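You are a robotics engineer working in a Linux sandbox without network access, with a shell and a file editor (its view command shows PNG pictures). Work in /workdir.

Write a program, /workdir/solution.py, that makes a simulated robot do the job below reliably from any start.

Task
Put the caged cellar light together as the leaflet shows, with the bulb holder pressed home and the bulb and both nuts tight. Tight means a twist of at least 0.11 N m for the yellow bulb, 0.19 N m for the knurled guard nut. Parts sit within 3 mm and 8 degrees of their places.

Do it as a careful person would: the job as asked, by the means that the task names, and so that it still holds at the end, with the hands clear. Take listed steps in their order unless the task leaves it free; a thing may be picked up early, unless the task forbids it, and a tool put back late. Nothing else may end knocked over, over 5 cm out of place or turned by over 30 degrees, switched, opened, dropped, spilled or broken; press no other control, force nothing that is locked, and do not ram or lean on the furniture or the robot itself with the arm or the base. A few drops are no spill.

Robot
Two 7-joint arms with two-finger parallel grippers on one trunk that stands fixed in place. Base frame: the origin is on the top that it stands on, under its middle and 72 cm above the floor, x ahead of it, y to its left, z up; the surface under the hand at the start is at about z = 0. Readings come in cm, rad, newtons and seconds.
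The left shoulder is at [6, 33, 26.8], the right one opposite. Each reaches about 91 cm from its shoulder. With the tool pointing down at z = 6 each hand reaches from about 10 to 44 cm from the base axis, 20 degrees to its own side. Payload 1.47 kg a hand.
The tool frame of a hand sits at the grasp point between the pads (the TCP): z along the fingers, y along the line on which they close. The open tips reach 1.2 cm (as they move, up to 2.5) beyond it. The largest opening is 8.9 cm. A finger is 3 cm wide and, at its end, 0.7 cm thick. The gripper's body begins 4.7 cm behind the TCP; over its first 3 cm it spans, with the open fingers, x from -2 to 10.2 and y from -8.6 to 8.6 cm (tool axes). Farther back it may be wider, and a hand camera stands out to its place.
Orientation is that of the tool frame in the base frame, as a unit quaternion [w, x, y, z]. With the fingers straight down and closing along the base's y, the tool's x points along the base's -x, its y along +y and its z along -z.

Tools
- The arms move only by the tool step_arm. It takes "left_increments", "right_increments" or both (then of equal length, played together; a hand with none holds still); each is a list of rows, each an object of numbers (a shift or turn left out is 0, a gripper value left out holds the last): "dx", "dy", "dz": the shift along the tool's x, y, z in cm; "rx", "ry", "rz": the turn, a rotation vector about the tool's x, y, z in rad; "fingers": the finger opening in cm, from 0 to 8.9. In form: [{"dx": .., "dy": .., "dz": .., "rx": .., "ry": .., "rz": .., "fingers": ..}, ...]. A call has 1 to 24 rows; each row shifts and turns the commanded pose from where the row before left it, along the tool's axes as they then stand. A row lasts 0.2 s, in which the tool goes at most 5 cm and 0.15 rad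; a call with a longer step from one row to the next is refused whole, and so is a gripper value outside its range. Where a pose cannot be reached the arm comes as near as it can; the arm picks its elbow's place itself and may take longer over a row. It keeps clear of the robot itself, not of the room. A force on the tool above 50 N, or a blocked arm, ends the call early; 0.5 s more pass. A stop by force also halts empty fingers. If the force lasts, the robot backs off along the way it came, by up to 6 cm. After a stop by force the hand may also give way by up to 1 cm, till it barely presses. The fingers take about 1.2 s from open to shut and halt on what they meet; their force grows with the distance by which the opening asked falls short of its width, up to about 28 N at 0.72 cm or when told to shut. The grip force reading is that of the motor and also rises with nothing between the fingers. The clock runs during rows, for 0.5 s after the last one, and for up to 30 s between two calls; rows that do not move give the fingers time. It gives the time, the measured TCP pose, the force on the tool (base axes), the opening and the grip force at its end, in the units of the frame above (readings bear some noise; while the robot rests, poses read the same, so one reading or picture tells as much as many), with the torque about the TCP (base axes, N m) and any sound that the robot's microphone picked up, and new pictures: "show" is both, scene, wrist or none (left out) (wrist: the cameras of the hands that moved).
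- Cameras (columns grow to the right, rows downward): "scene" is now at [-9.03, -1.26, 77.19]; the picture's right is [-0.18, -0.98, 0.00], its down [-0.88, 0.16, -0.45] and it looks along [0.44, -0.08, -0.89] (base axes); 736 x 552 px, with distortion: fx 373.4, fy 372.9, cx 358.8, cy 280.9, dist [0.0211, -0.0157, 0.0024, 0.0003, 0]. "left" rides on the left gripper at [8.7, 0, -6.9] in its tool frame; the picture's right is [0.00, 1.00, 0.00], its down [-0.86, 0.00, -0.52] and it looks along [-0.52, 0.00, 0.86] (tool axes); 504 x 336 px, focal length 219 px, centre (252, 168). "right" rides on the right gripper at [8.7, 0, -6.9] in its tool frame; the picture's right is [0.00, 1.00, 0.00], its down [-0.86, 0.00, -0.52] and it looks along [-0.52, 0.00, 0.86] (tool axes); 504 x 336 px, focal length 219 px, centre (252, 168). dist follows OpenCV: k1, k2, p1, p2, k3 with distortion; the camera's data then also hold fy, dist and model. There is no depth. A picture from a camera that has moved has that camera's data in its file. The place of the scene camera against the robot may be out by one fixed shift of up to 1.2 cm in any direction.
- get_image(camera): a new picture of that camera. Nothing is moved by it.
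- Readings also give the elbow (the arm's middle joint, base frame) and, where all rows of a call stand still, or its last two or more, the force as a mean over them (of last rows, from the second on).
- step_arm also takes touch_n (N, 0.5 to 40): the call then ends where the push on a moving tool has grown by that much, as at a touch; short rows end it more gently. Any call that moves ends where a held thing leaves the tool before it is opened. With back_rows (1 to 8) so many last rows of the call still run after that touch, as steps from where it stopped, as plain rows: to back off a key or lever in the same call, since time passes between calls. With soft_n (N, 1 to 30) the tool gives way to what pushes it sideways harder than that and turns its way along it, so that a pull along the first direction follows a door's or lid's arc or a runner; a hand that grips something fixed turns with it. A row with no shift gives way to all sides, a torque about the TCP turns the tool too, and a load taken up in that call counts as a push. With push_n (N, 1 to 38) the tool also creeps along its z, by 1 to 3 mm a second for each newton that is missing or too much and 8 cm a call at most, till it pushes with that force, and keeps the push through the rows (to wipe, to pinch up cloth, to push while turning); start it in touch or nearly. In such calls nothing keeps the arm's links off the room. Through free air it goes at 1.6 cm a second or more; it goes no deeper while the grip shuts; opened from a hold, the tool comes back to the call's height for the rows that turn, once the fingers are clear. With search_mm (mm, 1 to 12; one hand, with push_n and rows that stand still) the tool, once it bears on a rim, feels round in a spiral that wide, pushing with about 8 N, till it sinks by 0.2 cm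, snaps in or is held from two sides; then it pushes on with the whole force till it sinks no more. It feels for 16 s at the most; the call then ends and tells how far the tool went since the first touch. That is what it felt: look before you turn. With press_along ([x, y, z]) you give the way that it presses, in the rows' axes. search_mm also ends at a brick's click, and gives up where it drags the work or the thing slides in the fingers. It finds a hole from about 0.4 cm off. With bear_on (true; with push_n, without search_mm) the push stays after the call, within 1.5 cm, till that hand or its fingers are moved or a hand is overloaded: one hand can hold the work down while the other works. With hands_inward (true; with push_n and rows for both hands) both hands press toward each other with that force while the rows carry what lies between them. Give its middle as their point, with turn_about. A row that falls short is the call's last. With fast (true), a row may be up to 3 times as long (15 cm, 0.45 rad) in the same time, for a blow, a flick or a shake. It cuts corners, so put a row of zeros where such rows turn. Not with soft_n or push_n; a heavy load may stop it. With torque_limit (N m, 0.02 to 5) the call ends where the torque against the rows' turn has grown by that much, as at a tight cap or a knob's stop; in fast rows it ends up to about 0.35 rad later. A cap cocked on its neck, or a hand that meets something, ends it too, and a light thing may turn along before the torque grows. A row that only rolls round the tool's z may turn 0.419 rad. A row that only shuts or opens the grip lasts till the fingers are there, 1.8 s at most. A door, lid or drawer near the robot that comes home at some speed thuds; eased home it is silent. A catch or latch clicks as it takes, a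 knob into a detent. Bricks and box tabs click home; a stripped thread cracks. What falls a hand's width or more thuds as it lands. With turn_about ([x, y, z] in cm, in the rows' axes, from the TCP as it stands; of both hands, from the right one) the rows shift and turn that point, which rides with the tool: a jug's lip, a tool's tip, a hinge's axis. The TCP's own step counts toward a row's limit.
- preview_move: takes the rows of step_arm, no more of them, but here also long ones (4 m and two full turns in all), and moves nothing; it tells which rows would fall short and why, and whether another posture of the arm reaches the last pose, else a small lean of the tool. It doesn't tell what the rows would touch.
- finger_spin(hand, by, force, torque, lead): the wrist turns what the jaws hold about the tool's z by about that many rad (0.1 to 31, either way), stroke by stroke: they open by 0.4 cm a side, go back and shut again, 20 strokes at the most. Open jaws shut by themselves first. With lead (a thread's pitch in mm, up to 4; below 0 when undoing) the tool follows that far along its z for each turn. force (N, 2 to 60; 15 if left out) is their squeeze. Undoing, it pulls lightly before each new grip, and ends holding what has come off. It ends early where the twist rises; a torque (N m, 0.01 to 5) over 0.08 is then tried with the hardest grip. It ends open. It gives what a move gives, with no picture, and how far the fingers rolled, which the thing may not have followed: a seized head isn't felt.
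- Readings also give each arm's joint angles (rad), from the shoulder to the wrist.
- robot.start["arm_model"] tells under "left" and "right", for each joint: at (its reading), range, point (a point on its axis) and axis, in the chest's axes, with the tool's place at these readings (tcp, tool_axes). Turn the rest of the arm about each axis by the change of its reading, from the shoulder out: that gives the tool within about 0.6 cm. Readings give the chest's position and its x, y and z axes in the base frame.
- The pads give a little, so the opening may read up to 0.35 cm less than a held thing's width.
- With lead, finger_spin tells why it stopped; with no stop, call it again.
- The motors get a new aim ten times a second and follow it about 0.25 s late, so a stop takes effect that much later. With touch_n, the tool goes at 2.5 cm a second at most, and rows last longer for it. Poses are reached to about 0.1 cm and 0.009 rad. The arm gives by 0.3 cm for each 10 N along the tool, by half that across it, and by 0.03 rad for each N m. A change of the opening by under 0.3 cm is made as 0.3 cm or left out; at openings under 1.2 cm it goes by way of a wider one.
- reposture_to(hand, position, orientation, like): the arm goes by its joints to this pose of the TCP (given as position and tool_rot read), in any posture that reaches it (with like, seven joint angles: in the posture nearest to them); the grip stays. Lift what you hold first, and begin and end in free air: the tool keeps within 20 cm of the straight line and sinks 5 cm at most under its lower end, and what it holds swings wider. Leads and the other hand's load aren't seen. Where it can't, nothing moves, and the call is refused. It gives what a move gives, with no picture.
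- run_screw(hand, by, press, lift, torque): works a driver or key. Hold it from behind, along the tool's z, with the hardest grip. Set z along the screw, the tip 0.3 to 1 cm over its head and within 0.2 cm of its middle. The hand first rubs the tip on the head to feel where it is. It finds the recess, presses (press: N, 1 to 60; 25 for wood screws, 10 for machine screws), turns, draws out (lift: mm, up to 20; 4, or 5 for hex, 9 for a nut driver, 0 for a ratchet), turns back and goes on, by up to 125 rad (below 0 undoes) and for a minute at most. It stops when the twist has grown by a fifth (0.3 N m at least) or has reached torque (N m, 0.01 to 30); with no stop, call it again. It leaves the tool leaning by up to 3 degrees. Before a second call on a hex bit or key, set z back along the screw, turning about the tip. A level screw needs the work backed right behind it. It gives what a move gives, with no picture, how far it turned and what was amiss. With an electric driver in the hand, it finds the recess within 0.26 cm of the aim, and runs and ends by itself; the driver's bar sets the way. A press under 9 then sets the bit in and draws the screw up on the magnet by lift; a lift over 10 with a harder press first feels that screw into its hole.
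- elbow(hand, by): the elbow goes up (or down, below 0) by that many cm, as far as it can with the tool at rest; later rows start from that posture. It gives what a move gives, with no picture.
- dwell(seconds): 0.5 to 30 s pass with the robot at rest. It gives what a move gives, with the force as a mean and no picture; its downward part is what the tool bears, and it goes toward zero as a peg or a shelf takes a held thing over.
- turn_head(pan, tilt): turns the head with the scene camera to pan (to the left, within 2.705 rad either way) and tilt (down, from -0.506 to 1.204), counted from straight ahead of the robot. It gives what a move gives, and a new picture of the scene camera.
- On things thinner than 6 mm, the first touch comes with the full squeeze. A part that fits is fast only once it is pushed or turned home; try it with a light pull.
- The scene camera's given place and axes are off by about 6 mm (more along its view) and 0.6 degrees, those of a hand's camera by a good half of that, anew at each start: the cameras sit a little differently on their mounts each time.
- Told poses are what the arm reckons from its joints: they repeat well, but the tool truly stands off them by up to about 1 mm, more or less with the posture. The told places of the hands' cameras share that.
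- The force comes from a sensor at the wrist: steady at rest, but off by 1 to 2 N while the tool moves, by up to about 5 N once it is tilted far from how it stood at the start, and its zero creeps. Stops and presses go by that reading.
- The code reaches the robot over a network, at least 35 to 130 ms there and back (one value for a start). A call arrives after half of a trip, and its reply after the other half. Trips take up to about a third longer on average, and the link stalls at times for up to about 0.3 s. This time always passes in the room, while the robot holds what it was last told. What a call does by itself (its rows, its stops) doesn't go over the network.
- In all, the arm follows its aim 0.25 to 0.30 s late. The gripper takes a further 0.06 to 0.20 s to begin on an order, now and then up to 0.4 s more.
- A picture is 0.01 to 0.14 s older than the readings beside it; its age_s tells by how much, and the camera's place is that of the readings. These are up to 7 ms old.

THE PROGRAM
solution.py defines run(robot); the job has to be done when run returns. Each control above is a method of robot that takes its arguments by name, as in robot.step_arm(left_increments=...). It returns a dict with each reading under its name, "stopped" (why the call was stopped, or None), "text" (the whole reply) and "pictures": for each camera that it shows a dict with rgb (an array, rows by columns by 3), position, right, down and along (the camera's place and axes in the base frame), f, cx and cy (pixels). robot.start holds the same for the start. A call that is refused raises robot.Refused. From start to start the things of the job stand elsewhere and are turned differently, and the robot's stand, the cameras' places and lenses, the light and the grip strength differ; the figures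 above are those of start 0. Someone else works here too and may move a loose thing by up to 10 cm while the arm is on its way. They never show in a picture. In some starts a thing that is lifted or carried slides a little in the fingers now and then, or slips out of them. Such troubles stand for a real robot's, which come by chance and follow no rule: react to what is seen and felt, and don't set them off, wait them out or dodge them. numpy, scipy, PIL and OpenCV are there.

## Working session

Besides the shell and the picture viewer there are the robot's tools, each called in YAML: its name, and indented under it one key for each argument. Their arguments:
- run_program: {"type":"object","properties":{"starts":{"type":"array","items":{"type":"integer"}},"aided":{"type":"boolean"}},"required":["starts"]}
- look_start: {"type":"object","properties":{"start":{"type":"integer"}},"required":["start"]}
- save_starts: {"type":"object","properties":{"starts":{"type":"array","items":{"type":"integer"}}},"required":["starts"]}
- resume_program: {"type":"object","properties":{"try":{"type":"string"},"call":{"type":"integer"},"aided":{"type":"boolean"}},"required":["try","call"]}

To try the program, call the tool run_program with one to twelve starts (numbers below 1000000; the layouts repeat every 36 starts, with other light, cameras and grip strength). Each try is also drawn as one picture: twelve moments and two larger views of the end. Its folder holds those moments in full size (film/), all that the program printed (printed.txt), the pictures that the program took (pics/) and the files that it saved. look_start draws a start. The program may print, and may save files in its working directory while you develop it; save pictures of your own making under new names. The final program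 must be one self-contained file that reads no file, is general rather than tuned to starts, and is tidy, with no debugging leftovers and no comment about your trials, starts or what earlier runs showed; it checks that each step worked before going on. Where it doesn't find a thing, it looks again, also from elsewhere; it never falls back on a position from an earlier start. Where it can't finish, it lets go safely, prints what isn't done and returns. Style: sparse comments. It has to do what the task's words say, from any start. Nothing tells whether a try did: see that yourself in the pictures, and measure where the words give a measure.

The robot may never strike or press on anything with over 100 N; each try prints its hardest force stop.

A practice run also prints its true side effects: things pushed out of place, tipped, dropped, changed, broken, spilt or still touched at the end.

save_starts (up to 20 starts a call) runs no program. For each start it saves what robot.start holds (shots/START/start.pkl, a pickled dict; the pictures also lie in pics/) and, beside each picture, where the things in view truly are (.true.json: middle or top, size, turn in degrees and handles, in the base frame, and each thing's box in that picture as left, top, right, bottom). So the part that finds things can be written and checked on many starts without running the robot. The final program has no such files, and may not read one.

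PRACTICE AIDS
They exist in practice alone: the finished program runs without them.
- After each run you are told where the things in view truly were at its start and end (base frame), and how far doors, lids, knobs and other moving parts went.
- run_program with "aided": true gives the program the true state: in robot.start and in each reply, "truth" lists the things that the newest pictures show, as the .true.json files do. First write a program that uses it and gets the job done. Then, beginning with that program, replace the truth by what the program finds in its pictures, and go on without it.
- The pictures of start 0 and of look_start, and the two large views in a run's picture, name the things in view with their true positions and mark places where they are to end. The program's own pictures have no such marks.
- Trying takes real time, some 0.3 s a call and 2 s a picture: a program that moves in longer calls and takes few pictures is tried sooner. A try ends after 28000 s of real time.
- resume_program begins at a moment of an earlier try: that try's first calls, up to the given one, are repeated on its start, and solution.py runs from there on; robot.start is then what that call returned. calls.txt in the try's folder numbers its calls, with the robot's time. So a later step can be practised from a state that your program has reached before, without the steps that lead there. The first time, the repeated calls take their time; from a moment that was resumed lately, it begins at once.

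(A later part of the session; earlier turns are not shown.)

```bash
cd /workdir && cat src/f_search.py src/g_grasps.py
```

```text
from e_arm import *  # build: drop


def lattice(centre, reach, grid):
    axes = [c + grid * np.arange(-int(r / grid), int(r / grid) + 1) for c, r in zip(centre, np.broadcast_to(reach, 2))]
    return np.stack(np.meshgrid(*axes, indexing='ij'), -1)


def level(xy, z):
    return np.concatenate([xy, np.broadcast_to(z, xy.shape[:-1])[..., None]], -1)


@functools.cache
def board_heights():
    xy = lattice((0, 0), (11, 31), 0.2)
    heights = np.zeros(xy.shape[:2])
    for z in (BOARD_TOP, 1.87, 2.0, 3.2, 4.22, 5.5):
        heights[np.minimum(BOARD.distance(level(xy, z - 0.1)), BASE.distance(level(xy, z - 0.1))) < 0] = z
    return heights


def ground(board, points):
    """The height of the table, the board or what is fixed on it under the points."""
    heights = board_heights()
    i, j = np.moveaxis((local(board.T, points)[..., :2] + (11.1, 31.1)) / 0.2, -1, 0).astype(int)
    return heights[np.clip(i, 0, heights.shape[0] - 1), np.clip(j, 0, heights.shape[1] - 1)]


def peaks(scores, places, count, apart):
    """For each of the best places, its two best pairs of attitude and place."""
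    best = scores.max(0)
    for _ in range(count):
        gaps = np.linalg.norm(places[:, :2] - places[best.argmax(), :2], axis=1)
        if np.isinf(best.max()):
            return
        near = np.flatnonzero(gaps < 1.1)
        yield [(a, near[scores[a, near].argmax()]) for a in np.argsort(-scores[:, near].max(1))[:2]]
        best[gaps < apart] = -np.inf


def standing_guesses(shape, yaws, xy, grid, views, others, count):
    """Likely poses of something large that stands on the table."""
    places = level(xy.reshape(-1, 2), shape.middle[2])
    sights, turns = [np.ones(len(places), bool)] * len(views), [turn(Z, yaw) for yaw in yaws]
    scores = np.array([sweep(shape, R, places, views, sights, grid) for R in turns])
    return [pose(places[j] - turns[a] @ shape.middle, turns[a]) for (a, j), _ in peaks(scores, places, count, 3)]


def resting_guesses(shape, tilts, xy, grid, board, views, others, count):
    """Likely poses, in pairs, of a round part that lies about."""
    places = level(xy.reshape(-1, 2), 0.0)
    places[:, 2] = ground(board, places) + min(shape.middle[2], shape.high[0])
    sights = np.array([view.shows(places, others) for view in views])
    keep = sights.any(0) & (np.min([t.distance(places + 0.3 * Z, 1) for t in others], 0) > 0)
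    if shape.colour:
        radius, maps = shape.high[0], [view.colour_map(shape.colour) for view in views]
        spot, around = np.r_[circle(0.5 * radius, 0)[0], circle(0.85 * radius, 0)[0]], circle(1.5 * radius + 0.8, 0)[0]
        votes = sum(sight * (view.answers(m, 0, spot, places) - view.answers(m, 0, around, places))
                    for view, sight, m in zip(views, sights, maps)) * keep / (sights.sum(0) + 0.7)
        near = 0.3 * (shape.high[2] - shape.low[2]) + 0.9
        blobs = [j for (_, j), in peaks(votes[None], places, count, near + 1) if votes[j] >= 0.4 * votes.max()]
        keep &= np.linalg.norm(places[:, None, :2] - places[blobs, :2], axis=2).min(1) < near
    places, sights = places[keep], sights[:, keep]
    if not len(places):
        return []
    skin, turns, middles = shape.skin - shape.middle, [], []
    for tilt in tilts:
        steps = int(np.pi * np.sin(np.radians(tilt)) * np.linalg.norm(skin, axis=1).max() / grid) + 1
        for R in (turn(Z, 360 * k / steps) @ turn(Y, tilt) for k in range(steps)):
            low = skin @ R.T
            low = low[np.argsort(low[:, 2])[:60]]
            turns.append(R)
            middles.append(level(places[:, :2], (ground(board, places[:, None] + low) - low[:, 2]).max(1)))
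    scores = np.array([sweep(shape, R, middle, views, sights, grid) for R, middle in zip(turns, middles)])
    return [[pose(middles[a][j] - turns[a] @ shape.middle, turns[a]) for a, j in pair]
            for pair in peaks(scores, places, count, 2.5)]


def overlaps(thing, others):
    points = apply(thing.T, thing.shape.skin)
    return any(t.distance(points, 0).min() < -1.3 or t.shape is thing.shape and norm(t.middle - thing.middle) < 1.6
               for t in others)


def search(part, centre, reach, board, views, others):
    """The likeliest pose of the part within reach of the centre, and how like the part it looks."""
    others = [t for t in others if t is not part]
    grid = 0.25 + 0.075 * part.size
    pairs = resting_guesses(part.core, part.tilts, lattice(centre[:2], reach, grid), grid, board, views, others,
                            4 if np.max(reach) > 3 else 1)
    found = [(None, 0.0)]
    for T in itertools.chain(*pairs, [] if part.T is None else [part.T]):
        thing = Thing(part.core, T)
        fit([Unknown([thing], (1, 1, 0.5, 0.3, 0.3, 0.3))], views, others)
        if not overlaps(thing, others):
            found.append((thing.T, likeness(thing, views, others)))
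    T, score = max(found, key=lambda pair: pair[1])
    if T is not None and part.keyed:
        T = pose(T[:3, 3], swing(Z, T[:3, 2]) @ board.T[:3, :3])
        turns = {a: Thing(part.shape, T @ pose(R=turn(Z, a))) for a in range(-90, 90, 5)}
        thing = turns[max(turns, key=lambda a: agreement(turns[a], views, others) - 1e-4 * abs(a))]
        fit([Unknown([thing], (0.5, 0.5, 0.3, 0.1, 0.1, 0.1))], views, others)
        T = thing.T
    return T, score


def settle(part, board, views, others, reaches=(3, 2, 2)):
    """Fits a part that lies about; one that nearly stands or nearly touches the ground is taken to do so."""
    up = Z * np.sign(part.axis[2])
    slack = 0.5, 0.5, 0.2, 0.08, 0.08, 0.08
    if angle(part.axis, up) < 4 + 8 / part.size:
        R, skin = swing(part.axis, up) @ part.T[:3, :3], part.core.skin
        T = pose(part.middle - R @ part.shape.middle, R)
        skin = apply(T, skin)
        gap = (skin[:, 2] - ground(board, skin)).min()
        if abs(gap) < 0.4:
            part.T, slack = shifted(T, -gap * Z), (0.5, 0.5, 0.01, 0.002, 0.002, 0.08)
    fit([Unknown([part], slack)], views, others, reaches)
from f_search import *  # build: drop

LEANS = [0, *(side * lean for lean in (15, 30, 45, 54, 61, 72, 90, 120, 135, 150) for side in (1, -1))]
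# Where on the pads a part is taken: how far from the finger tips, and how far off their middle.
PINCHES = [(2.2, 0), (1.5, 0), (1.1, 0), (0.8, 0), (0.55, 0),
           *((depth, side * aside) for depth, aside in ((1.1, 0.5), (0.8, 0.5), (0.8, 0.9), (0.55, 0.9)) for side in (1, -1))]
ROLLS = np.array([pose(R=turn(Z, a)) for a in range(0, 360, 15)])
HOVER = 6.0


class Part(Thing):
    """A part of the light.

    It is gripped, `width` wide, at one of the `stations` on its axis. It lies about at one of the `tilts` and
    may be put down at one of the `rests`. It goes to its `seat` on the base, and is lined up at each of the
    heights in `gates`. A part with a `core` has to be turned the right way about its axis as well.
    """

    def __init__(self, name, shape, width, stations, tilts, rests, seat, gates, core=None, drop=0.0,
                 squeeze=0.0, leeway=0.25):
        super().__init__(shape)
        self.name, self.width, self.stations, self.tilts, self.rests = name, width, stations, tilts, rests
        self.seat, self.gates, self.drop = pose(seat), gates, drop
        self.keyed, self.core = core is not None, core or shape
        self.size = np.linalg.norm(self.core.skin - self.core.middle, axis=1).max()
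        self.opening = min(width + 1.6, OPEN)
        self.squeeze, self.leeway, self.seated, self.done = squeeze, leeway, False, False

    @functools.cache
    def grasps(self, lean):
        """Tool poses in the part's frame that lean so against its axis, and how poor a hold each is."""
        R = turn(Y, lean) @ DOWN
        station, depth, aside = np.array([(s, *pinch) for s in self.stations for pinch in PINCHES]).T
        tools = poses(np.outer(station, Z) - np.c_[aside, 0 * aside, finger_tip(self.width) - depth] @ R.T, R)
        poorness = 1.2 * np.maximum(1.2 - depth, 0) + 0.1 * np.abs(depth - 1.6) + 0.7 * np.abs(aside)
        fits = hand_room(tools, self.width + 0.5, [Thing(self.shape, np.eye(4))]) > -0.02
        return tools[fits], poorness[fits]

    def squared(self, T, across=Y):
        """Pose T turned about the part's axis, where that makes no difference, so that its y is level."""
        if self.keyed:
            return T
        axis = T[:3, 2]
        y = unit(np.cross(Z, axis)) if abs(axis[2]) < 0.995 else unit(across - (across @ axis) * axis)
        return pose(T[:3, 3], np.c_[np.cross(y, axis), y, axis])


class Site:
    """A pose of a part, at which it is to be taken or left by a hand that comes straight down."""

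    def __init__(self, rig, part, T, drop=0.0, rise=HOVER):
        self.arms, self.part, self.T, self.drop, self.rise = rig.arms, part, T, drop, rise
        self.obstacles = [t for t in rig.things if t.T is not None and t is not part]
        self.tables = {}

    def room(self, tools):
        room, points = hand_room(tools, self.part.width, self.obstacles), hand(self.part.opening)[1][::5]
        for up in (0, *np.arange(2, self.rise + 1, 3)):
            free = room > 0
            if free.any():
                more = (spare_room(carried(tools[free], points) + up * Z, 0, self.obstacles) if up
                        else hand_room(tools[free], self.part.opening, self.obstacles))
                room[free] = np.minimum(room[free], more)
        return room

    def table(self, lean):
        """Tool poses by grasp and roll, the gaps that they leave under the part, and their cost by arm."""
        if lean not in self.tables:
            tools = self.T @ ROLLS @ self.part.grasps(lean)[0][:, None]
            tilt = np.degrees(np.arccos(np.clip(-tools[..., 2, 2], -1, 1)))
            cost, gaps = np.full(tilt.shape, np.inf), np.zeros(tilt.shape)
            for gap in np.arange(0, self.drop + 0.01, 0.2):
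                left = np.isinf(cost) & (tilt < 95)
                if left.any():
                    tools[left, 2, 3] += gap - gaps[left]
                    room = self.room(tools[left])
                    gaps[left], cost[left] = gap, np.where(room > 0, 2 * np.maximum(0.4 - room, 0) + 2.5 * gap, np.inf)
            effort = np.zeros((len(self.arms), 1, len(ROLLS)))
            rolls = np.flatnonzero(np.isfinite(cost).any(0))
            if len(rolls):
                paths = np.array([self.path(tools[cost[:, roll].argmin(), roll]) for roll in rolls])
                for a, arm in enumerate(self.arms):
                    effort[a, 0, rolls] = arm.postures(paths, [*self.obstacles, arm.other.linkage.column])[1]
            self.tables[lean] = tools, gaps, cost + 0.7 * (tilt / 45) ** 2 + effort
        return self.tables[lean]

    def path(self, tool):
        return [shifted(tool, self.rise * Z), tool]


class Plan:
    """The best way for one arm to carry a part from one site to another."""

    def __init__(self, here, there, limit=np.inf):
        part, half = here.part, len(ROLLS) // 2
        self.cost, self.here, self.there = np.inf, here, there
        for lean in LEANS:
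            poorness = part.grasps(lean)[1] + 0.6 * bool(lean) + 0.008 * abs(lean)
            least = poorness.min(initial=np.inf) + 0.7 * (lean / 45) ** 2 * (there.T[2, 2] > 0.9) + 0.3
            if least >= min(self.cost, limit) or np.isinf(here.table(lean)[2]).all():
                continue
            (picks, _, taking), (places, gaps, leaving) = here.table(lean), there.table(lean)
            onward = np.minimum(leaving, np.roll(leaving, half, 2)) if part.keyed else leaving.min(2, keepdims=True)
            total = taking + onward + poorness[:, None]
            if total.min() < self.cost:
                a, grasp, roll = np.unravel_index(total.argmin(), total.shape)
                last = min((roll % half, roll % half + half) if part.keyed else range(2 * half),
                           key=leaving[a, grasp].__getitem__)
                self.cost, self.arm, self.gap = total.min(), here.arms[a], gaps[grasp, last]
                self.pick, self.place = here.path(picks[grasp, roll]), there.path(places[grasp, last])


def free_spots(rig, part):
    """Level places with the most room around them, the best first."""
    places = apply(rig.board.T, level(lattice((0, 0), (20, 28), 1.5).reshape(-1, 2), 0.0))
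    radius = part.size + 1.5
    heights = ground(rig.board, places[:, None] + np.r_[circle(radius, 0)[0], circle(radius / 2, 0)[0]])
    places[:, 2] = heights.max(1)
    others = [t for t in rig.things if t.T is not None and t not in (part, rig.board, rig.table)]
    others += [arm.linkage.column for arm in rig.arms]
    room = np.min([t.distance(places + up * Z, 20) for t in others for up in (0.8, 6)], 0)
    room[(np.ptp(heights, axis=1) > 0.1) | (room < radius)] = -np.inf
    return [places[j] for (_, j), in peaks(room[None], places, 3, 9)]


def plan_carry(rig, part):
    """How to take the part to its seat, or else to a place from which that can be done."""
    seat = Site(rig, part, rig.base.T @ part.seat, part.drop, part.gates[0] - part.seat[2, 3] + 2)
    here = Site(rig, part, part.squared(part.T))
    best = Plan(here, seat)
    worth = best.cost
    rests = ((spot, turn(Z, yaw) @ turn(Y, tilt)) for spot in free_spots(rig, part) for tilt in part.rests
             for yaw in ((90, 270, 0, 180, 45, 225, 135, 315) if tilt else (0,)))
    for k, (spot, R) in enumerate(rests):
        if worth < 7 + 4 * part.drop + 0.7 * k:
            break
        T = pose(spot - (part.shape.skin @ R[2]).min() * Z - R @ part.shape.middle * (1, 1, 0), R)
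        onward = Plan(Site(rig, part, T), seat, 8).cost
        if onward < 8:
            plan = Plan(here, Site(rig, part, T, 1.2 if part.shape is NUT else 0))
            if (plan.cost + onward) / 2 + 2 < worth:
                best, worth = plan, (plan.cost + onward) / 2 + 2
    if np.isinf(worth):
        raise Trouble(f'no hand can take the {part.name} as it lies')
    return best, best.there is seat


def light_parts():
    nuts = [Part(f'{side} nut', NUT, 2.4, [1.05], (0, 27, 55, 90, 180), (0, 90), (0, y, 6.2), [7.1])
            for side, y in (('left', STUD), ('right', -STUD))]
    return [Part('bulb holder', HOLDER, 3.6, [2.2], (0, 25, 85), (), (0, 0, 5.5), [7.2], core=HOLDER_BODY, leeway=0.9),
            Part('collar', COLLAR, 4.7, [1.2], (0, 15, 30, 90), (0,), (0, 0, 6.3), [9.0]),
            Part('bulb', BULB, 4.2, [6.2], (70, 82, 96), (82,), (0, 0, 6.85), [9.0]),
            Part('gasket', GASKET, 6.8, [0.25], (0, 15), (0,), (0, 0, 4.22), [15.4, 9.0, 6.0], drop=1.0, squeeze=6.6),
            Part('globe', GLOBE, 6.0, [7.0, 5.0], (0, 11, 93), (93.7,), (0, 0, 4.7), [15.4, 9.0]),
            Part('guard', GUARD, 2.2, [12.4], (0, 8, 15), (0,), (0, 0, 5.3), [16.6, 7.1], core=CAGE), *nuts]
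```

```bash
cd /workdir && cat src/h_rig.py src/i_job.py
```

```text
from g_grasps import *  # build: drop

SURE = 0.3
# Target against the board, distance, elevation and bearing of the views that take in the whole work.
SURVEY = {'left': [((4, 18, 1.4), 33, 65, 150), ((-12, 12, 1.4), 33, 65, 30), ((0, 0, 6.8), 25, 50, 150),
                   ((0, 0, 6.8), 25, 60, 60)],
          'right': [((5, -20, 3.4), 33, 65, 210), ((-10, -20, 1.4), 33, 65, -20), ((0, 0, 6.8), 25, 50, 215),
                    ((0, 0, 6.8), 25, 60, -50)]}


def around(point, radius=3.0):
    return point + radius * np.array([0 * X, X, -X, Y, -Y])


class Rig:
    """The robot, and what it has seen of the things before it."""

    def __init__(self, robot):
        self.robot, self.state = robot, robot.start
        self.table, self.canopy = Thing(TABLE, np.eye(4)), Thing(UNEXPLORED, np.eye(4))
        self.board, self.base, self.leaflet, self.room = map(Thing, (BOARD, BASE, LEAFLET, SURROUNDINGS))
        self.parts = light_parts()
        self.things = [self.table, Thing(MAST, np.eye(4)), self.board, self.base, self.leaflet, self.room, *self.parts]
        self.arms = [Arm(self, 'left'), Arm(self, 'right')]

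    @property
    def known(self):
        return [t for t in self.things if t.T is not None] + [arm.linkage.column for arm in self.arms]

    @property
    def loose(self):
        return [part for part in self.parts if not part.seated and all(arm.held is not part for arm in self.arms)]

    @property
    def assembly(self):
        """The base with what is on it, as one thing to be fitted."""
        things = [self.base, *(part for part in self.parts if part.seated and not part.shape.clear)]
        return Unknown(things, (0.3, 0.3, 0.05, 0.002, 0.002, 0.04), self.base.T)

    def look(self, points, distance, elevation, bearing=None, arms=None, low=False):
        """A list with one picture of the points, or an empty one where no hand gets a view."""
        for arm in arms or sorted(self.arms, key=lambda arm: norm(arm.linkage.shoulder - points[0])):
            arm.other.park()
            q, _ = arm.viewpoint(points, distance, elevation, bearing, [] if low else [self.canopy])
            if q is not None:
                arm.travel(q)
                return [arm.picture()]
        return []

    def find_board(self):
        views = [arm.view(self.robot.start) for arm in self.arms]
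        for y in (-14, 12, -40, None):
            found = []
            for T in standing_guesses(BOARD, (-6, 0, 6), lattice((30, -10), (16, 44), 1.0), 1.2, views, self.known, 3):
                board, base = Thing(BOARD, T), Thing(BASE, T)
                fit([Unknown([board, base], (2, 2, 0.01, 0.001, 0.001, 0.1), T)], views, self.known,
                    (14, 12, 10, 8, 6, 5, 4, 3, 2, 2), True)
                found.append((min(likeness(board, views, [base]), agreement(base, views, [board])), board.T))
                for arm in self.arms:
                    arm.mount.offset = np.zeros(6)
            score, T = max(found, key=lambda pair: pair[0])
            if score > 0.33:
                self.board.T = self.base.T = self.room.T = T
                self.canopy = Thing(Shape(hull=[LOOSE_ROOM, LEAFLET_ROOM]), T)
                return
            if y is not None:
                views = [view for arm, aside in zip(self.arms, (10, -10))
                         for view in self.look(around(np.array([28, y + aside, 2.0])), 40, 70, 180, [arm])]
        raise Trouble('the board with the base is not to be seen')

    def survey(self, turned=0):
        return [view for arm in self.arms for target, distance, elevation, bearing in SURVEY[arm.side]
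                for view in self.look(around(apply(self.board.T, target)), distance, elevation, bearing + turned, [arm])]

    def explore(self):
        """Finds the board, learns how the cameras sit, and then finds the leaflet and the parts."""
        self.find_board()
        views = self.survey()
        fit([Unknown([t], (1, 1, 0.01, 0.001, 0.001, 0.03), t.T) for t in (self.board, self.base)], views, self.known,
            (14, 12, 10, 8, 6, 5, 4, 3, 2, 2), True)
        table = apply(self.board.T, level(np.r_[lattice((14, 0), (3, 32), 1), lattice((-15, 0), (4, 32), 1)], 0.05))
        table = table.reshape(-1, 3)
        for arm in self.arms:
            hues = [view.sample(view.hues, view.project(table)[None])[0][view.shows(table, self.known)]
                    for view in views if view.mount is arm.mount]
            arm.mount.grey = tuple(np.median(np.concatenate(hues), 0).tolist())
        self.find_leaflet(views)
        self.find_parts(views)

    def find_leaflet(self, views):
        xy, found = lattice(self.board.T[:2, 3] + (28, 0), (9, 15), 0.8), []
        for T in standing_guesses(LEAFLET, range(-15, 16, 3), xy, 0.8, views, self.known, 4):
            found.append(Thing(LEAFLET, T))
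            fit([Unknown(found[-1:], (2, 2, 0.05, 0.005, 0.005, 0.1), T)], views, self.known, (7, 5, 4, 3, 2, 2))
        best = max(found, key=lambda thing: agreement(thing, views, self.known))
        if agreement(best, views, self.known) > 0.35:
            self.leaflet.T, self.canopy = best.T, Thing(Shape(hull=[LOOSE_ROOM]), self.board.T)
        else:
            self.things.append(Thing(Shape(hull=[LEAFLET_ROOM]), self.board.T))

    def find_parts(self, views, reach=(26, 37)):
        for part in sorted(self.loose, key=lambda part: part.shape is NUT):
            if part.T is None:
                T, score = search(part, self.board.T[:3, 3], reach, self.board, views, self.known)
                part.T = T if score > 0.8 * SURE else None

    def notice_changes(self, views):
        """Looks for the loose parts that the pictures should show where they were, but don't."""
        for part in self.loose:
            if part.T is not None:
                seen = [view for view in views if norm(view.eye - part.middle) < 22 + 3 * part.size
                        and view.shows(apply(part.T, part.core.skin), [t for t in self.known if t is not part]).mean() > 0.6]
                if seen and self.glance(part, seen) < 0.7 * SURE:
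                    T, score = search(part, part.middle, 12, self.board, views, self.known)
                    part.T = T if score > SURE else None

    def glance(self, part, views):
        """How like the part it looks within a little of where it is thought to be."""
        thing, others = Thing(part.shape, part.T), [t for t in self.known if t is not part]
        fit([Unknown([thing], (0.4, 0.4, 0.2, 0.05, 0.05, 0.05))], views, others, (5, 3, 2))
        return likeness(thing, views, others)

    def locate(self, part):
        """Finds out just how the part lies, and gives the pictures that show it."""
        views = []
        for attempt in range(5):
            if part.T is None or attempt < 2 and any(p.T is None for p in self.loose):
                self.find_parts(self.survey(50 * attempt) + views, (26 + 2 * attempt, 37 + 2 * attempt))
            if part.T is None:
                continue
            target = part.middle
            points = around(target + 0.3 * Z, 0.6 * part.size)
            views = self.look(points, 25, 62)
            self.notice_changes(views)
            if part.T is None or norm(part.middle - target) > 3 or attempt < 1 and any(p.T is None for p in self.loose):
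                continue
            bearing = heading(views[0].eye - target) if views else 180
            for aside in (70, -70):
                views += self.look(points, 15 + 1.5 * part.size, 42, bearing + aside, low=True)
            part.T, score = search(part, part.middle, 2, self.board, views, self.known)
            if score > SURE:
                settle(part, self.board, views, self.known)
                return views
            part.T = None
        raise Trouble(f'the {part.name} is not to be found')
from h_rig import *  # build: drop


class Job(Rig):
    def height(self, part):
        """How far the part is above its seat."""
        return part.T[2, 3] - (self.base.T @ part.seat)[2, 3]

    def reach(self, arm, path, width=None):
        """Brings the hand to the start of a path, in a posture from which it can follow it."""
        arm.other.park()
        q, cost = arm.postures(np.array([path]), arm.obstacles(), 12)
        if np.isinf(cost[0]):
            raise Trouble(f'the {arm.side} arm does not reach')
        if width and abs(arm.width - width) > 0.3:
            arm.rise()
            arm.fingers(width)
        arm.travel(q[0])

    def approach(self, arm, part, path, views):
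        """Lowers the open hand round the part, after a last look at it."""
        self.reach(arm, path, part.opening)
        view, before = arm.picture(), part.T
        if self.glance(part, [view]) < 0.7 * SURE:
            raise Trouble(f'the {part.name} is no longer where it was')
        settle(part, self.board, [*views, view], self.known)
        if likeness(part, [view], self.known) < 0.8 * self.glance(part, [view]):
            raise Trouble(f'the {part.name} has moved')
        turned = rotvec(turn_between(before, part.T) * (Z if part.keyed else 0))
        middle = apply(before, part.shape.middle)
        tool = pose(part.middle + turned @ (path[1][:3, 3] - middle), turned @ path[1][:3, :3])
        if arm.move(shifted(tool, 1.2 * Z), 0.6, touch_n=6) or arm.move(tool, 0.3, touch_n=6):
            raise Trouble(f'the hand met something on its way to the {part.name}')

    def pick(self, plan, part, views):
        arm = plan.arm
        self.approach(arm, part, plan.pick, views)
        width = arm.fingers(part.squeeze)
        if not -0.5 < width - part.width < 0.25:
            raise Trouble(f'the fingers did not close on the {part.name}')
        arm.held, arm.grip = part, inverse(arm.pose) @ part.T
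        arm.grip[1, 3] -= apply(arm.grip, part.stations[0] * Z)[1]
        if arm.move(shifted(arm.pose, 2 * Z), 0.5) or arm.move(shifted(arm.pose, (HOVER - 2) * Z), 1.0):
            raise Trouble(f'the {part.name} did not come up')
        self.sight(arm)

    def sight(self, arm, watcher=None, base=False):
        """Measures how the part sits in the hand, and on request where the base is."""
        part, views = arm.held, [a.picture() for a in (arm, watcher) if a]
        across = unit(np.cross(arm.pose[:3, 1], part.axis))
        frame = pose(apply(part.T, part.stations[0] * Z), np.c_[across, np.cross(part.axis, across), part.axis])
        unknowns = [Unknown([part], (0.4, 0.1, 0.4, 0.04, 0.1, 0.08), frame)] + ([self.assembly] if base else [])
        fit(unknowns, views, self.known, (8, 6, 4, 3, 2, 2))
        if arm.width < part.width - 0.7 or likeness(part, views, self.known) < 0.6 * SURE:
            arm.held, part.T = None, None
            raise Trouble(f'the {part.name} has left the hand')
        arm.grip = inverse(arm.pose) @ part.T

    def aim(self, arm, height):
        """The tool pose that holds the part square at this height above its seat."""
        part, seat = arm.held, self.base.T @ arm.held.seat
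        R = swing(part.axis, Z) @ part.T[:3, :3]
        if part.keyed:
            R = turn(Z, wrapped(heading(seat[:, 0]) - heading(R[:, 0]), 180)) @ R
        return pose(seat[:3, 3] + height * Z, R) @ inverse(arm.grip)

    def line_up(self, arm, watcher, height):
        part = arm.held
        for _ in range(4):
            if arm.move(self.aim(arm, height), 0.6, touch_n=6):
                return
            self.sight(arm, watcher, True)
            wanted = self.aim(arm, height) @ arm.grip
            if (norm(wanted[:2, 3] - part.T[:2, 3]) < 0.05 and norm(turn_between(wanted, part.T)) < 0.06 / part.size + 0.004):
                return

    def post_watcher(self, arm, plan):
        """Brings the free hand to where its camera sees the part go to its seat."""
        part, watcher = arm.held, arm.other
        seat = (self.base.T @ part.seat)[:3, 3]
        points = np.concatenate([around(seat + (z - part.seat[2, 3]) * Z + 0.5 * Z, part.core.high[0] + 0.3)[1:]
                                 for z in part.gates])
        lowest = arm.linkage.solve(plan.place[1], arm.joints)[0][0]
        q, _ = watcher.viewpoint(points, 23, 32, None, [self.canopy, *arm.body(lowest), *arm.body((lowest + arm.joints) / 2)])
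        if q is not None:
            watcher.travel(q)
            return watcher

    def sink(self, arm, height, touch):
        """Lowers the part to this height above its seat, or until it touches."""
        part = arm.held
        rest = self.height(part) - height
        if rest < 0.8 or not arm.move(shifted(arm.pose, (0.6 - rest) * Z), 0.3, touch_n=touch):
            arm.move(shifted(arm.pose, (height - self.height(part)) * Z), 0.12, touch_n=touch)
        return self.height(part)

    def press(self, arm, force, **options):
        arm.step([{}] * 6, push_n=force, press_along=(-arm.pose[2, :3]).tolist(), **options)
        return self.height(arm.held)

    def insert(self, arm, gap):
        """Takes the part from its last gate to its seat; tells whether it got there."""
        part = arm.held
        height = self.sink(arm, gap if gap else -0.15, 6)
        if height > gap + part.leeway:
            self.press(arm, 7, search_mm=3)
            arm.unload()
            height = self.sink(arm, gap if gap else -0.15, 6)
        if part.shape is HOLDER and height < part.leeway:
            height = self.press(arm, 30) + part.leeway - 0.15
        arm.unload()
        return height <= gap + part.leeway

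    def release(self, arm, rise):
        part, arm.held = arm.held, None
        arm.fingers(part.width + 0.6)
        arm.fingers(part.opening)
        arm.move(shifted(arm.pose, 1.5 * Z), 0.4, touch_n=8)
        arm.move(shifted(arm.pose, (rise - 1.5) * Z), 1.0)

    def set_down(self, arm, path):
        part = arm.held
        self.reach(arm, path)
        self.sight(arm)
        arm.move(path[1], 0.3, touch_n=5)
        arm.unload()
        self.release(arm, HOVER)
        return part

    def seat(self, plan, part):
        arm = plan.arm
        self.reach(arm, plan.place)
        watcher = self.post_watcher(arm, plan)
        self.sight(arm, watcher, True)
        for gate in part.gates:
            self.line_up(arm, watcher, gate - part.seat[2, 3])
        for _ in range(3):
            if self.insert(arm, plan.gap):
                break
            arm.move(shifted(arm.pose, max(part.gates[-1] - part.seat[2, 3] - self.height(part), 0.6) * Z), 0.4)
            self.sight(arm, watcher, True)
            self.line_up(arm, watcher, self.height(part))
        else:
            arm.move(shifted(arm.pose, (plan.there.rise - self.height(part)) * Z), 0.6)
            raise Trouble(f'the {part.name} does not go to its seat')
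        self.release(arm, plan.there.rise)
        self.check_seat(part, [a.picture() for a in (arm, watcher) if a])

    def check_seat(self, part, views):
        part.T = pose((self.base.T @ part.seat)[:3, 3], swing(part.axis, Z) @ part.T[:3, :3])
        fit([Unknown([part], (0.5, 0.5, 0.5, 0.1, 0.1, 0.05)), self.assembly], views, self.known)
        seat = self.base.T @ part.seat
        part.seated = (likeness(part, views, self.known) > 0.6 * SURE and norm(part.T[:3, 3] - seat[:3, 3]) < 0.3
                       and angle(part.axis, Z) < 8)
        if not part.seated:
            raise Trouble(f'the {part.name} is not on its seat')
        part.T = seat

    def mount(self, part):
        views = self.locate(part)
        plan, final = plan_carry(self, part)
        try:
            self.pick(plan, part, views)
            if final:
                self.seat(plan, part)
            else:
                self.set_down(plan.arm, plan.place)
        except Trouble:
            if plan.arm.held:
                self.set_down(plan.arm, plan.pick)
            else:
                plan.arm.fingers(part.opening)
            raise
```

```bash
cd /workdir && cat src/a_geometry.py src/b_models.py
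```

```text
"""Assembles the caged cellar light: holder, collar, bulb, gasket, globe, guard and two nuts.

Lengths are in cm. Poses are 4x4 matrices in the base frame. Every part has its z along its
axis, pointing up as it stands in the finished light, and its origin in its lowest face.
"""
import functools
import itertools
import math

import cv2
import numpy as np
from scipy.spatial.transform import Rotation

X, Y, Z = LEVEL = np.eye(3)


def unit(v):
    v = np.asarray(v, float)
    return v / np.sqrt(np.einsum('...i,...i', v, v) + 1e-18)[..., None]


def norm(v):
    return float(np.linalg.norm(v))


def wrapped(a, period=2 * np.pi):
    return (a + period / 2) % period - period / 2


def heading(v):
    return float(np.degrees(np.arctan2(v[1], v[0])))


def rotvec(v):
    x, y, z = map(float, v)
    a = max(math.hypot(x, y, z), 1e-12)
    K = np.array([[0, -z, y], [z, 0, -x], [-y, x, 0]]) / a
    return LEVEL + math.sin(a) * K + (1 - math.cos(a)) * K @ K


def turn(axis, degrees):
    return rotvec(unit(axis) * np.radians(degrees))


def turn_between(A, B):
    """Rotation vector, in base axes, that takes the attitude of A to that of B."""
    return Rotation.from_matrix(B[:3, :3] @ A[:3, :3].T).as_rotvec()


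def angle(a, b):
    return float(np.degrees(np.arccos(np.clip(unit(a) @ unit(b), -1, 1))))


def swing(a, b):
    """Shortest rotation that takes direction a to direction b."""
    axis = np.cross(a, b)
    if norm(axis) < 1e-8:
        axis = np.cross(a, X if abs(unit(a)[0]) < 0.9 else Y)
    return turn(axis, angle(a, b))


def pose(p=(0, 0, 0), R=None):
    T = np.eye(4)
    T[:3, 3] = p
    if R is not None:
        T[:3, :3] = R
    return T


def poses(points, rotations):
    T = np.tile(np.eye(4), (len(points), 1, 1))
    T[:, :3, 3], T[:, :3, :3] = points, rotations
    return T


def inverse(T):
    return pose(-T[:3, :3].T @ T[:3, 3], T[:3, :3].T)


def apply(T, points):
    return np.asarray(points, float) @ T[:3, :3].T + T[:3, 3]


def local(T, points):
    return (np.asarray(points, float) - T[:3, 3]) @ T[:3, :3]


def shifted(T, by):
    return pose(T[:3, 3] + by, T[:3, :3])


def nudged(T, step):
    """T after a small shift and turn in its own axes."""
    return T @ pose(step[:3], rotvec(step[3:]))


def between(A, B, s):
    return pose(A[:3, 3] + s * (B[:3, 3] - A[:3, 3]), rotvec(s * turn_between(A, B)) @ A[:3, :3])


def circle(radius, z, at=(0, 0), count=None, span=(0, 360)):
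    """Points and tangents of a level circle or arc."""
    count = count or int(np.clip(radius * 14 * (span[1] - span[0]) / 360, 8, 56))
    a = np.radians(span[0] + (np.arange(count) + 0.5) / count * (span[1] - span[0]))
    return (np.c_[at[0] + radius * np.cos(a), at[1] + radius * np.sin(a), np.full(count, float(z))],
            np.c_[-np.sin(a), np.cos(a), np.zeros(count)])


def line(a, b, count):
    a, b = np.array(a, float), np.array(b, float)
    s = (np.arange(count)[:, None] + 0.5) / count
    return a + s * (b - a), np.tile(unit(b - a), (count, 1))


def joined(curves):
    return tuple(np.concatenate(c) for c in zip(*curves))


def corners(low, high):
    return np.array(list(itertools.product(*zip(low, high))), float)


def chord(low, high, starts, ways):
    """From how far to how far each ray runs inside a box."""
    ways = np.where(np.abs(ways) < 1e-9, 1e-9, ways)
    a, b = (low - starts) / ways, (high - starts) / ways
    return functools.reduce(np.maximum, np.minimum(a, b).T), functools.reduce(np.minimum, np.maximum(a, b).T)


def box_distance(low, high, points):
    q = np.maximum(low - points, points - high)
    out = np.maximum(q, 0)
    inside = np.maximum(np.maximum(q[..., 0], q[..., 1]), q[..., 2])
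    return np.sqrt(np.einsum('...i,...i', out, out)) + np.minimum(inside, 0)


class Body:
    def hides(self, points, ways, lengths):
        """Which rays from these points pass through the body."""
        near, far = chord(self.low, self.high, points, ways)
        near, far = np.maximum(near, 0.15), np.minimum(far, lengths)
        hit = near < far
        if hit.any():
            along = near[hit, None] + (far - near)[hit, None] * np.linspace(0, 1, 28) ** 1.4
            hit[hit] = self.distance(points[hit, None] + along[..., None] * ways[hit, None]).min(1) < -0.04
        return hit


class Box(Body):
    def __init__(self, a, b, frame=np.eye(4)):
        self.first, self.last, self.frame = np.minimum(a, b), np.maximum(a, b), frame
        self.corners = apply(frame, corners(a, b))
        self.low, self.high = self.corners.min(0), self.corners.max(0)

    def distance(self, points):
        return box_distance(self.first, self.last, local(self.frame, points))

    def hides(self, points, ways, lengths):
        near, far = chord(self.first + 0.03, self.last - 0.03, local(self.frame, points), ways @ self.frame[:3, :3])
        return np.maximum(near, 0) < np.minimum(far, lengths)

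    def skin(self, spacing):
        counts = np.ceil((self.last - self.first) / spacing).astype(int)
        grid = np.array(list(itertools.product(*(np.linspace(0, 1, n + 1) for n in counts))))
        return apply(self.frame, self.first + grid[(grid % 1 == 0).any(1)] * (self.last - self.first))


class Outline:
    """Signed distance to a plane polygon, kept as a table."""
    CELL = 0.04

    def __init__(self, polygon):
        self.low = polygon.min(0) - 3
        size = ((polygon.max(0) + 3 - self.low) / self.CELL).astype(int) + 1
        mask = np.zeros(size[::-1], np.uint8)
        cv2.fillPoly(mask, [np.round((polygon - self.low) / self.CELL * 16).astype(np.int32)], 1, shift=4)
        outside, inside = (cv2.distanceTransform(m, cv2.DIST_L2, cv2.DIST_MASK_PRECISE) for m in (1 - mask, mask))
        self.table = (outside - np.maximum(inside - 1, 0)) * self.CELL

    def distance(self, u, v):
        u, v = (u - self.low[0]) / self.CELL, (v - self.low[1]) / self.CELL
        i, j = np.clip(u, 0, self.table.shape[1] - 1), np.clip(v, 0, self.table.shape[0] - 1)
        return self.table[(j + 0.5).astype(int), (i + 0.5).astype(int)] + np.hypot(u - i, v - j) * self.CELL


class Plate(Body):
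    def __init__(self, polygon, bottom, top):
        self.outline = Outline(polygon)
        self.low, self.high = np.r_[polygon.min(0), bottom], np.r_[polygon.max(0), top]

    def distance(self, points):
        across = self.outline.distance(points[..., 0], points[..., 1])
        along = np.maximum(self.low[2] - points[..., 2], points[..., 2] - self.high[2])
        return np.hypot(np.maximum(across, 0), np.maximum(along, 0)) + np.minimum(np.maximum(across, along), 0)


class Turned(Body):
    """A body of revolution. Its (radius, z) profile runs outward below and inward on top."""

    def __init__(self, profile, at=(0, 0), spacing=0.45):
        self.profile = p = np.array(profile, float)
        self.at, radius = np.array([*at, 0.0]), p[:, 0].max()
        self.low, self.high = self.at + (-radius, -radius, p[:, 1].min()), self.at + (radius, radius, p[:, 1].max())
        solid = p[0, 0] == 0
        self.outline = Outline(np.r_[p, p[::-1] * (-1, 1)] if solid else p)
        ends = p[1:] if solid else np.roll(p, -1, 0)
        sides = ends - p[:len(ends)]
        flanks = []
        for start, side in zip(p, sides):
            if side[1] > 1e-6:
                count = max(1, round(norm(side) / spacing))
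                flanks += [(*(start + side * (k + 0.5) / count), *unit(side)) for k in range(count)]
        self.flanks = np.array(flanks)
        self.rims = [circle(*p[k], at) for k in range(len(sides))
                     if p[k, 0] > 0 and angle(sides[k - 1], sides[k]) > 35]

    def distance(self, points):
        q = points - self.at
        return self.outline.distance(np.hypot(q[..., 0], q[..., 1]), q[..., 2])

    def limbs(self, eye):
        """Points and tangents where the flanks turn away from the eye."""
        e = eye - self.at
        r, z, dr, dz = np.tile(self.flanks, (2, 1)).T
        cosine = (r + dr / dz * (e[2] - z)) / max(np.hypot(e[0], e[1]), 1e-6)
        a = np.arctan2(e[1], e[0]) + np.repeat([1, -1], len(self.flanks)) * np.arccos(np.clip(cosine, -1, 1))
        c, s, real = np.cos(a), np.sin(a), np.abs(cosine) < 1
        points = np.c_[r * c, r * s, z]
        return (points + self.at)[real], unit(np.cross(np.c_[dz * c, dz * s, -dr], points - e))[real]


class Balls(Body):
    def __init__(self, centres, radii):
        self.centres, self.radii = centres, radii
        self.low, self.high = (centres - radii[:, None]).min(0), (centres + radii[:, None]).max(0)

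    def distance(self, points):
        squares = (points ** 2).sum(-1)[..., None] - 2 * points @ self.centres.T + (self.centres ** 2).sum(-1)
        return (np.sqrt(np.maximum(squares, 0)) - self.radii).min(-1)


class Wires:
    def __init__(self, curves, radius):
        (self.points, self.tangents), self.radius = joined(curves), radius

    def limbs(self, eye):
        side = self.radius * unit(np.cross(self.tangents, self.points - eye))
        return np.r_[self.points + side, self.points - side], np.tile(self.tangents, (2, 1))


class Shape:
    """Bodies that are seen, bodies that only take up room, and further edges and a colour to recognise it by."""

    def __init__(self, bodies=(), hull=(), curves=(), wires=(), clear=False, colour=None, paint=()):
        self.bodies, self.opaque, self.clear = [*bodies, *hull], [] if clear else bodies, clear
        self.low, self.high = np.min([b.low for b in self.bodies], 0), np.max([b.high for b in self.bodies], 0)
        self.middle = (self.low + self.high) / 2
        turned = [b for b in bodies if isinstance(b, Turned)]
        self.round = [*turned, *wires]
        self.curves = [*curves, *(rim for b in turned for rim in b.rims)]
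        self.colour, self.paint = colour, joined(paint)[0] if paint else None

    def distance(self, points):
        return np.minimum.reduce([b.distance(points) for b in self.bodies])

    def edges(self, eye):
        return joined([*self.curves, *(b.limbs(eye) for b in self.round)])

    def halo(self, eye):
        """Points that are seen just outside the outline."""
        ways = circle(1, 0, count=16)[0] @ swing(Z, eye - self.middle).T
        return self.skin[(self.skin @ ways.T).argmax(0)] + 0.7 * ways

    def skin(self):
        """Points on the outside."""
        points = []
        for body in self.bodies:
            if isinstance(body, Turned):
                rings = np.r_[body.profile, body.flanks[::3, :2]]
                points += [circle(r, z, body.at[:2], 12)[0] for r, z in rings if r > 0]
        return np.concatenate(points + [c[0] for c in self.curves])


class Thing:
    def __init__(self, shape, T=None):
        self.shape, self.T = shape, T

    @property
    def middle(self):
        return apply(self.T, self.shape.middle)

    @property
    def axis(self):
        return self.T[:3, 2]

    def edges(self, eye):
        points, tangents = self.shape.edges(local(self.T, eye))
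        return apply(self.T, points), tangents @ self.T[:3, :3].T

    def distance(self, points, within):
        """Distance of each point; beyond `within` only a lower bound."""
        p = local(self.T, points)
        d = box_distance(self.shape.low, self.shape.high, p)
        near = d < within
        if near.any():
            d[near] = self.shape.distance(p[near])
        return d

    def hides(self, points, eye):
        points, eye = local(self.T, points), local(self.T, eye)
        ways, lengths = unit(eye - points), np.linalg.norm(eye - points, axis=1)
        near, far = chord(self.shape.low, self.shape.high, points, ways)
        hidden, through = np.zeros(len(points), bool), np.maximum(near, 0) < np.minimum(far, lengths)
        if through.any():
            for body in self.shape.opaque:
                hidden[through] |= body.hides(points[through], ways[through], lengths[through])
        return hidden
from a_geometry import *  # build: drop


def rod(radius, bottom, top, at=(0, 0)):
    return Turned([(0, bottom), (radius, bottom), (radius, top), (0, top)], at)


def ring(inner, outer, height):
    return Turned([(inner, 0), (outer, 0), (outer, height), (inner, height)])


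def dome(radius, z):
    return [(radius * np.cos(a), z + radius * np.sin(a)) for a in np.radians(np.arange(0, 90, 12))] + [(0, z + radius)]


def bands(*rings):
    return [circle(radius, z, count=10) for radius, z in rings]


def frame_lines(low, high, z):
    points = [(low[0], low[1], z), (high[0], low[1], z), (high[0], high[1], z), (low[0], high[1], z)]
    return [line(a, b, int(norm(np.subtract(a, b)) / 1.2)) for a, b in zip(points, points[1:] + points[:1])]


def diamond(big, small, bottom, top):
    """The plate of the base or the guard, and its upper edge."""
    a = np.degrees(np.arcsin((big - small) / STUD))
    edge = []
    for side, half in ((1, 0), (-1, 180)):
        edge += [circle(small, top, (0, side * STUD), 6, (half + a, half + 180 - a)),
                 circle(big, top, (0, 0), 8, (half - a, half + a))]
        for way in (1, -1):
            out = np.array([way * np.cos(np.radians(a)), side * np.sin(np.radians(a)), 0])
            edge.append(line(big * out + (0, 0, top), small * out + (0, side * STUD, top), 10))
    polygon = cv2.convexHull(joined(edge)[0][:, :2].astype(np.float32))[:, 0].astype(float)
    return Plate(polygon, bottom, top), edge


def base_shape():
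    plate, edge = diamond(4.8, 1.2, 1.2, 1.87)
    body = Turned([(0, 1.4), (4.3, 1.4), (4.3, 4.0), (4.1, 4.22), (2.47, 4.22), (2.47, 5.5), (0, 5.5)])
    post = [(0, 1.4), (0.7, 1.4), (0.7, 5.15), (0.3, 5.15), (0.3, 6.3), (0.15, 6.6), (0, 6.6)]
    posts = [Turned(post, (0, y)) for y in (STUD, -STUD)]
    holes = [circle(0.24, 5.5, (0, y)) for y in (PIN, -PIN)]
    return Shape([plate, body, *posts, Box((3, -1, 1.8), (6, 1, 3.8))], curves=edge + holes)


def board_shape():
    rack = (2.2, -27), (7.8, -12)
    rails = [Box((-8.8, y - 0.4, 1), (-1.2, y + 0.4, 2)) for y in (22.9, 26.7)]
    return Shape([Box((-10, -30, 0), (10, 30, BOARD_TOP)), Box((*rack[0], 1), (*rack[1], 3.2))], rails,
                 frame_lines((-10, -30), (10, 30), BOARD_TOP) + frame_lines(*rack, 3.2) + [circle(1.4, 3.2, (5, -23.5))],
                 colour=WOOD, paint=[line((x, -29, BOARD_TOP), (x, 29, BOARD_TOP), 12) for x in (-8, 8.5)])


def guard_shapes():
    """The guard, and as much of it as looks alike from all sides."""
    plate, edge = diamond(4.1, 1.1, 0, 0.4)
    knob, mouth = rod(1.1, 11.4, 13), circle(3.13, 0.4, count=30)
    hoops, bars = [circle(3.55, z, count=24) for z in (4.0, 8.1)], []
    for a in (45, 135, 225, 315):
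        bow = [turn(Z, a) @ (r, 0, z) for r, z in ((3.6, 0.5), (3.6, 9.3), (3.3, 10.5), (2.2, 11.45), (1.1, 11.5))]
        bars += [line(p, q, round(norm(q - p) / 0.9)) for p, q in zip(bow, bow[1:])]
    cage = Turned([(0, 0.1), (3.75, 0.1), (3.75, 9.4), (3.45, 10.6), (2.3, 11.6), (0, 11.6)])
    holes = [circle(0.37, 0.4, (0, y)) for y in (STUD, -STUD)]
    return (Shape([plate, knob], [cage], [*edge, mouth, *holes], [Wires(hoops + bars, 0.13)]),
            Shape([knob], [cage], [mouth], [Wires(hoops, 0.13)]))


def holder_shapes():
    """The bulb holder with and without its pins."""
    body = Turned([(0, 0), (2.15, 0), (2.15, 0.8), (1.8, 0.8), (1.8, 3), (1.35, 3), (1.35, 0.87), (0, 0.87)])
    return Shape([body, *(rod(0.2, -1.1, 0.1, (0, y)) for y in (PIN, -PIN))]), Shape([body])


def leaflet_shape():
    lean = pose((-9.7, 0, 0), turn(Y, np.degrees(np.arctan2(15.4, 26.5))))
    sheet = Box((0, -21, 0), (0.5, 21, 30.65), lean)
    a, b, c, d = apply(lean, [(0, -21, 0), (0, 21, 0), (0, 21, 30.65), (0, -21, 30.65)])
    return Shape([sheet], [Box((0.5, -21, -6), (16, 21, 24), lean), Box((4, -21, 0), (9.7, 21, 25))],
                 [line(a, b, 30), line(b, c, 24), line(c, d, 30), line(d, a, 24)])


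def finger_tip(width):
    """How far the fingers reach beyond the TCP."""
    return np.sqrt(5.5 ** 2 - (width / 2 - 0.89) ** 2) - 3.0


def pad_edges(width):
    far, near, end, root = -1.41, 1.52, finger_tip(width) - 0.265, finger_tip(width) - 4.015
    sides = [((far, root + 0.5), (far, end - 0.5)), ((near, root + 0.5), (near, end - 0.5)),
             ((-1, end), (1, end)), ((-0.8, root), (0.8, root))]
    return joined([line((a[0], y, a[1]), (b[0], y, b[1]), 6) for a, b in sides for y in (width / 2, -width / 2)])


@functools.lru_cache(None)
def hand_model(width):
    """The gripper's shape, points on it and the room that each point should keep."""
    half, tip = width / 2, finger_tip(width)
    pieces = [(Box((-2.1, -5.4, -7.7), (3.5, 5.4, -4.7)), 1.5, 0.5),
              (Box((-3.7, -4.6, -15), (3.7, 4.6, -8.2)), 2.0, 0.6),
              (Box((-5.6, -2, -12.3), (-3.2, 2, -8)), 1.5, 0.4),
              (Box((7.5, -1.8, -10.3), (11, 1.8, -6.3)), 1.4, 0.8),
              (Box((3.5, -1.4, -13), (8, 1.4, -9)), 2.0, 0.6)]
    for side in (1, -1):
        pieces += [(Box((-1.5, side * half, tip - 0.7), (1.5, side * (half + 0.7), tip)), 0.75, 0.1),
                   (Box((-1.5, side * half, tip - 4.2), (1.5, side * (half + 1.4), tip - 0.9)), 1.0, 0.15),
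                   (Box((-1.1, side * (half + 0.4), tip - 5.4), (1.1, side * (half + 2.6), tip - 4.2)), 1.2, 0.3),
                   (Box((-1.1, side * (half + 0.8), -9), (1.1, side * (half + 4.2), tip - 5.6)), 1.7, 0.3)]
    skins = [box.skin(spacing) for box, spacing, _ in pieces]
    boxes = [box for box, _, _ in pieces]
    return (Shape(boxes[:3] + boxes[5:], boxes[3:5]), np.concatenate(skins),
            np.concatenate([np.full(len(skin), room) for skin, (_, _, room) in zip(skins, pieces)]))


def hand(width):
    return hand_model(round(float(np.clip(width, 0, OPEN)), 1))


OPEN = 8.9
STUD = 7.2
PIN = 0.9
BOARD_TOP = 1.2

# Ranges of redness and of yellow-green tint against the table's grey, and how soft their limits are.
WOOD = (0.14, 0.42), (-0.14, 0.2), 0.06
COPPER = (0.42, 0.8), (-0.55, -0.08), 0.08
RED = (0.7, 9), (-9, -0.5), 0.2
YELLOW = (-0.2, 0.5), (0.2, 9), 0.14
GLASS = (-0.1, 0.15), (0.035, 0.22), 0.04

BASE = base_shape()
BOARD = board_shape()
LEAFLET = leaflet_shape()
GUARD, CAGE = guard_shapes()
HOLDER, HOLDER_BODY = holder_shapes()
COLLAR = Shape([ring(1.84, 2.35, 1.6)], colour=COPPER, paint=bands((2.1, 0.4), (2.1, 1.2)))
BULB = Shape([Turned([(0, 0), (0.5, 0), (1.28, 0.4), (1.28, 2.2), (1.35, 3.2), (1.55, 3.9), (1.75, 4.6), (2.03, 5.3),
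                      *dome(2.1, 6.2)])], curves=[circle(1.31, 2.15)],
             colour=YELLOW, paint=bands((0.8, 3.3), (1.2, 4.8), (1.4, 6.9)))
GASKET = Shape([ring(2.6, 3.4, 0.5)], colour=RED, paint=[circle(3.0, 0.25, count=20)])
GLOBE = Shape([Turned([(0, 0), (3.5, 0), (3.5, 0.6), (3.0, 0.6), *dome(3.0, 8.2)], spacing=0.6)], clear=True,
              colour=GLASS, paint=bands((2.1, 2), (2.1, 4.5), (2.1, 7), (1.8, 9.3)))
NUT = Shape([Turned([(0.3, 0), (0.75, 0), (0.75, 0.5), (1.2, 0.5), (1.2, 1.5), (0.3, 1.5)], spacing=0.3)],
            colour=YELLOW, paint=bands((0.8, 1.0), (0.45, 0.4)))

MAST = Shape([rod(5.7, 0, 7), Box((-8, -2.9, 0), (8, 2.9, 10.5)), Box((-16, -3.5, 0), (3.5, 3.5, 66))],
             [Box((-22, -12, 64), (4, 12, 95))])
TABLE = Shape(hull=[Box((-200, -200, -50), (200, 200, 0))])
SURROUNDINGS = Shape(hull=[Box((42, -200, 0), (90, 200, 200)), Box((-10, 38, 0), (20, 120, 9.5)),
                           Box((20, 42, 0), (50, 120, 29))])
UNEXPLORED = Shape(hull=[Box((10, -200, 0), (200, 200, 16)), Box((50, -200, 0), (200, 200, 30))])
LOOSE_ROOM = Box((-26, -38, 0), (26, 38, 14.5))
LEAFLET_ROOM = Box((0, -45, -10), (30, 45, 31), pose((11, 0, 0), turn(Y, 30)))
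```

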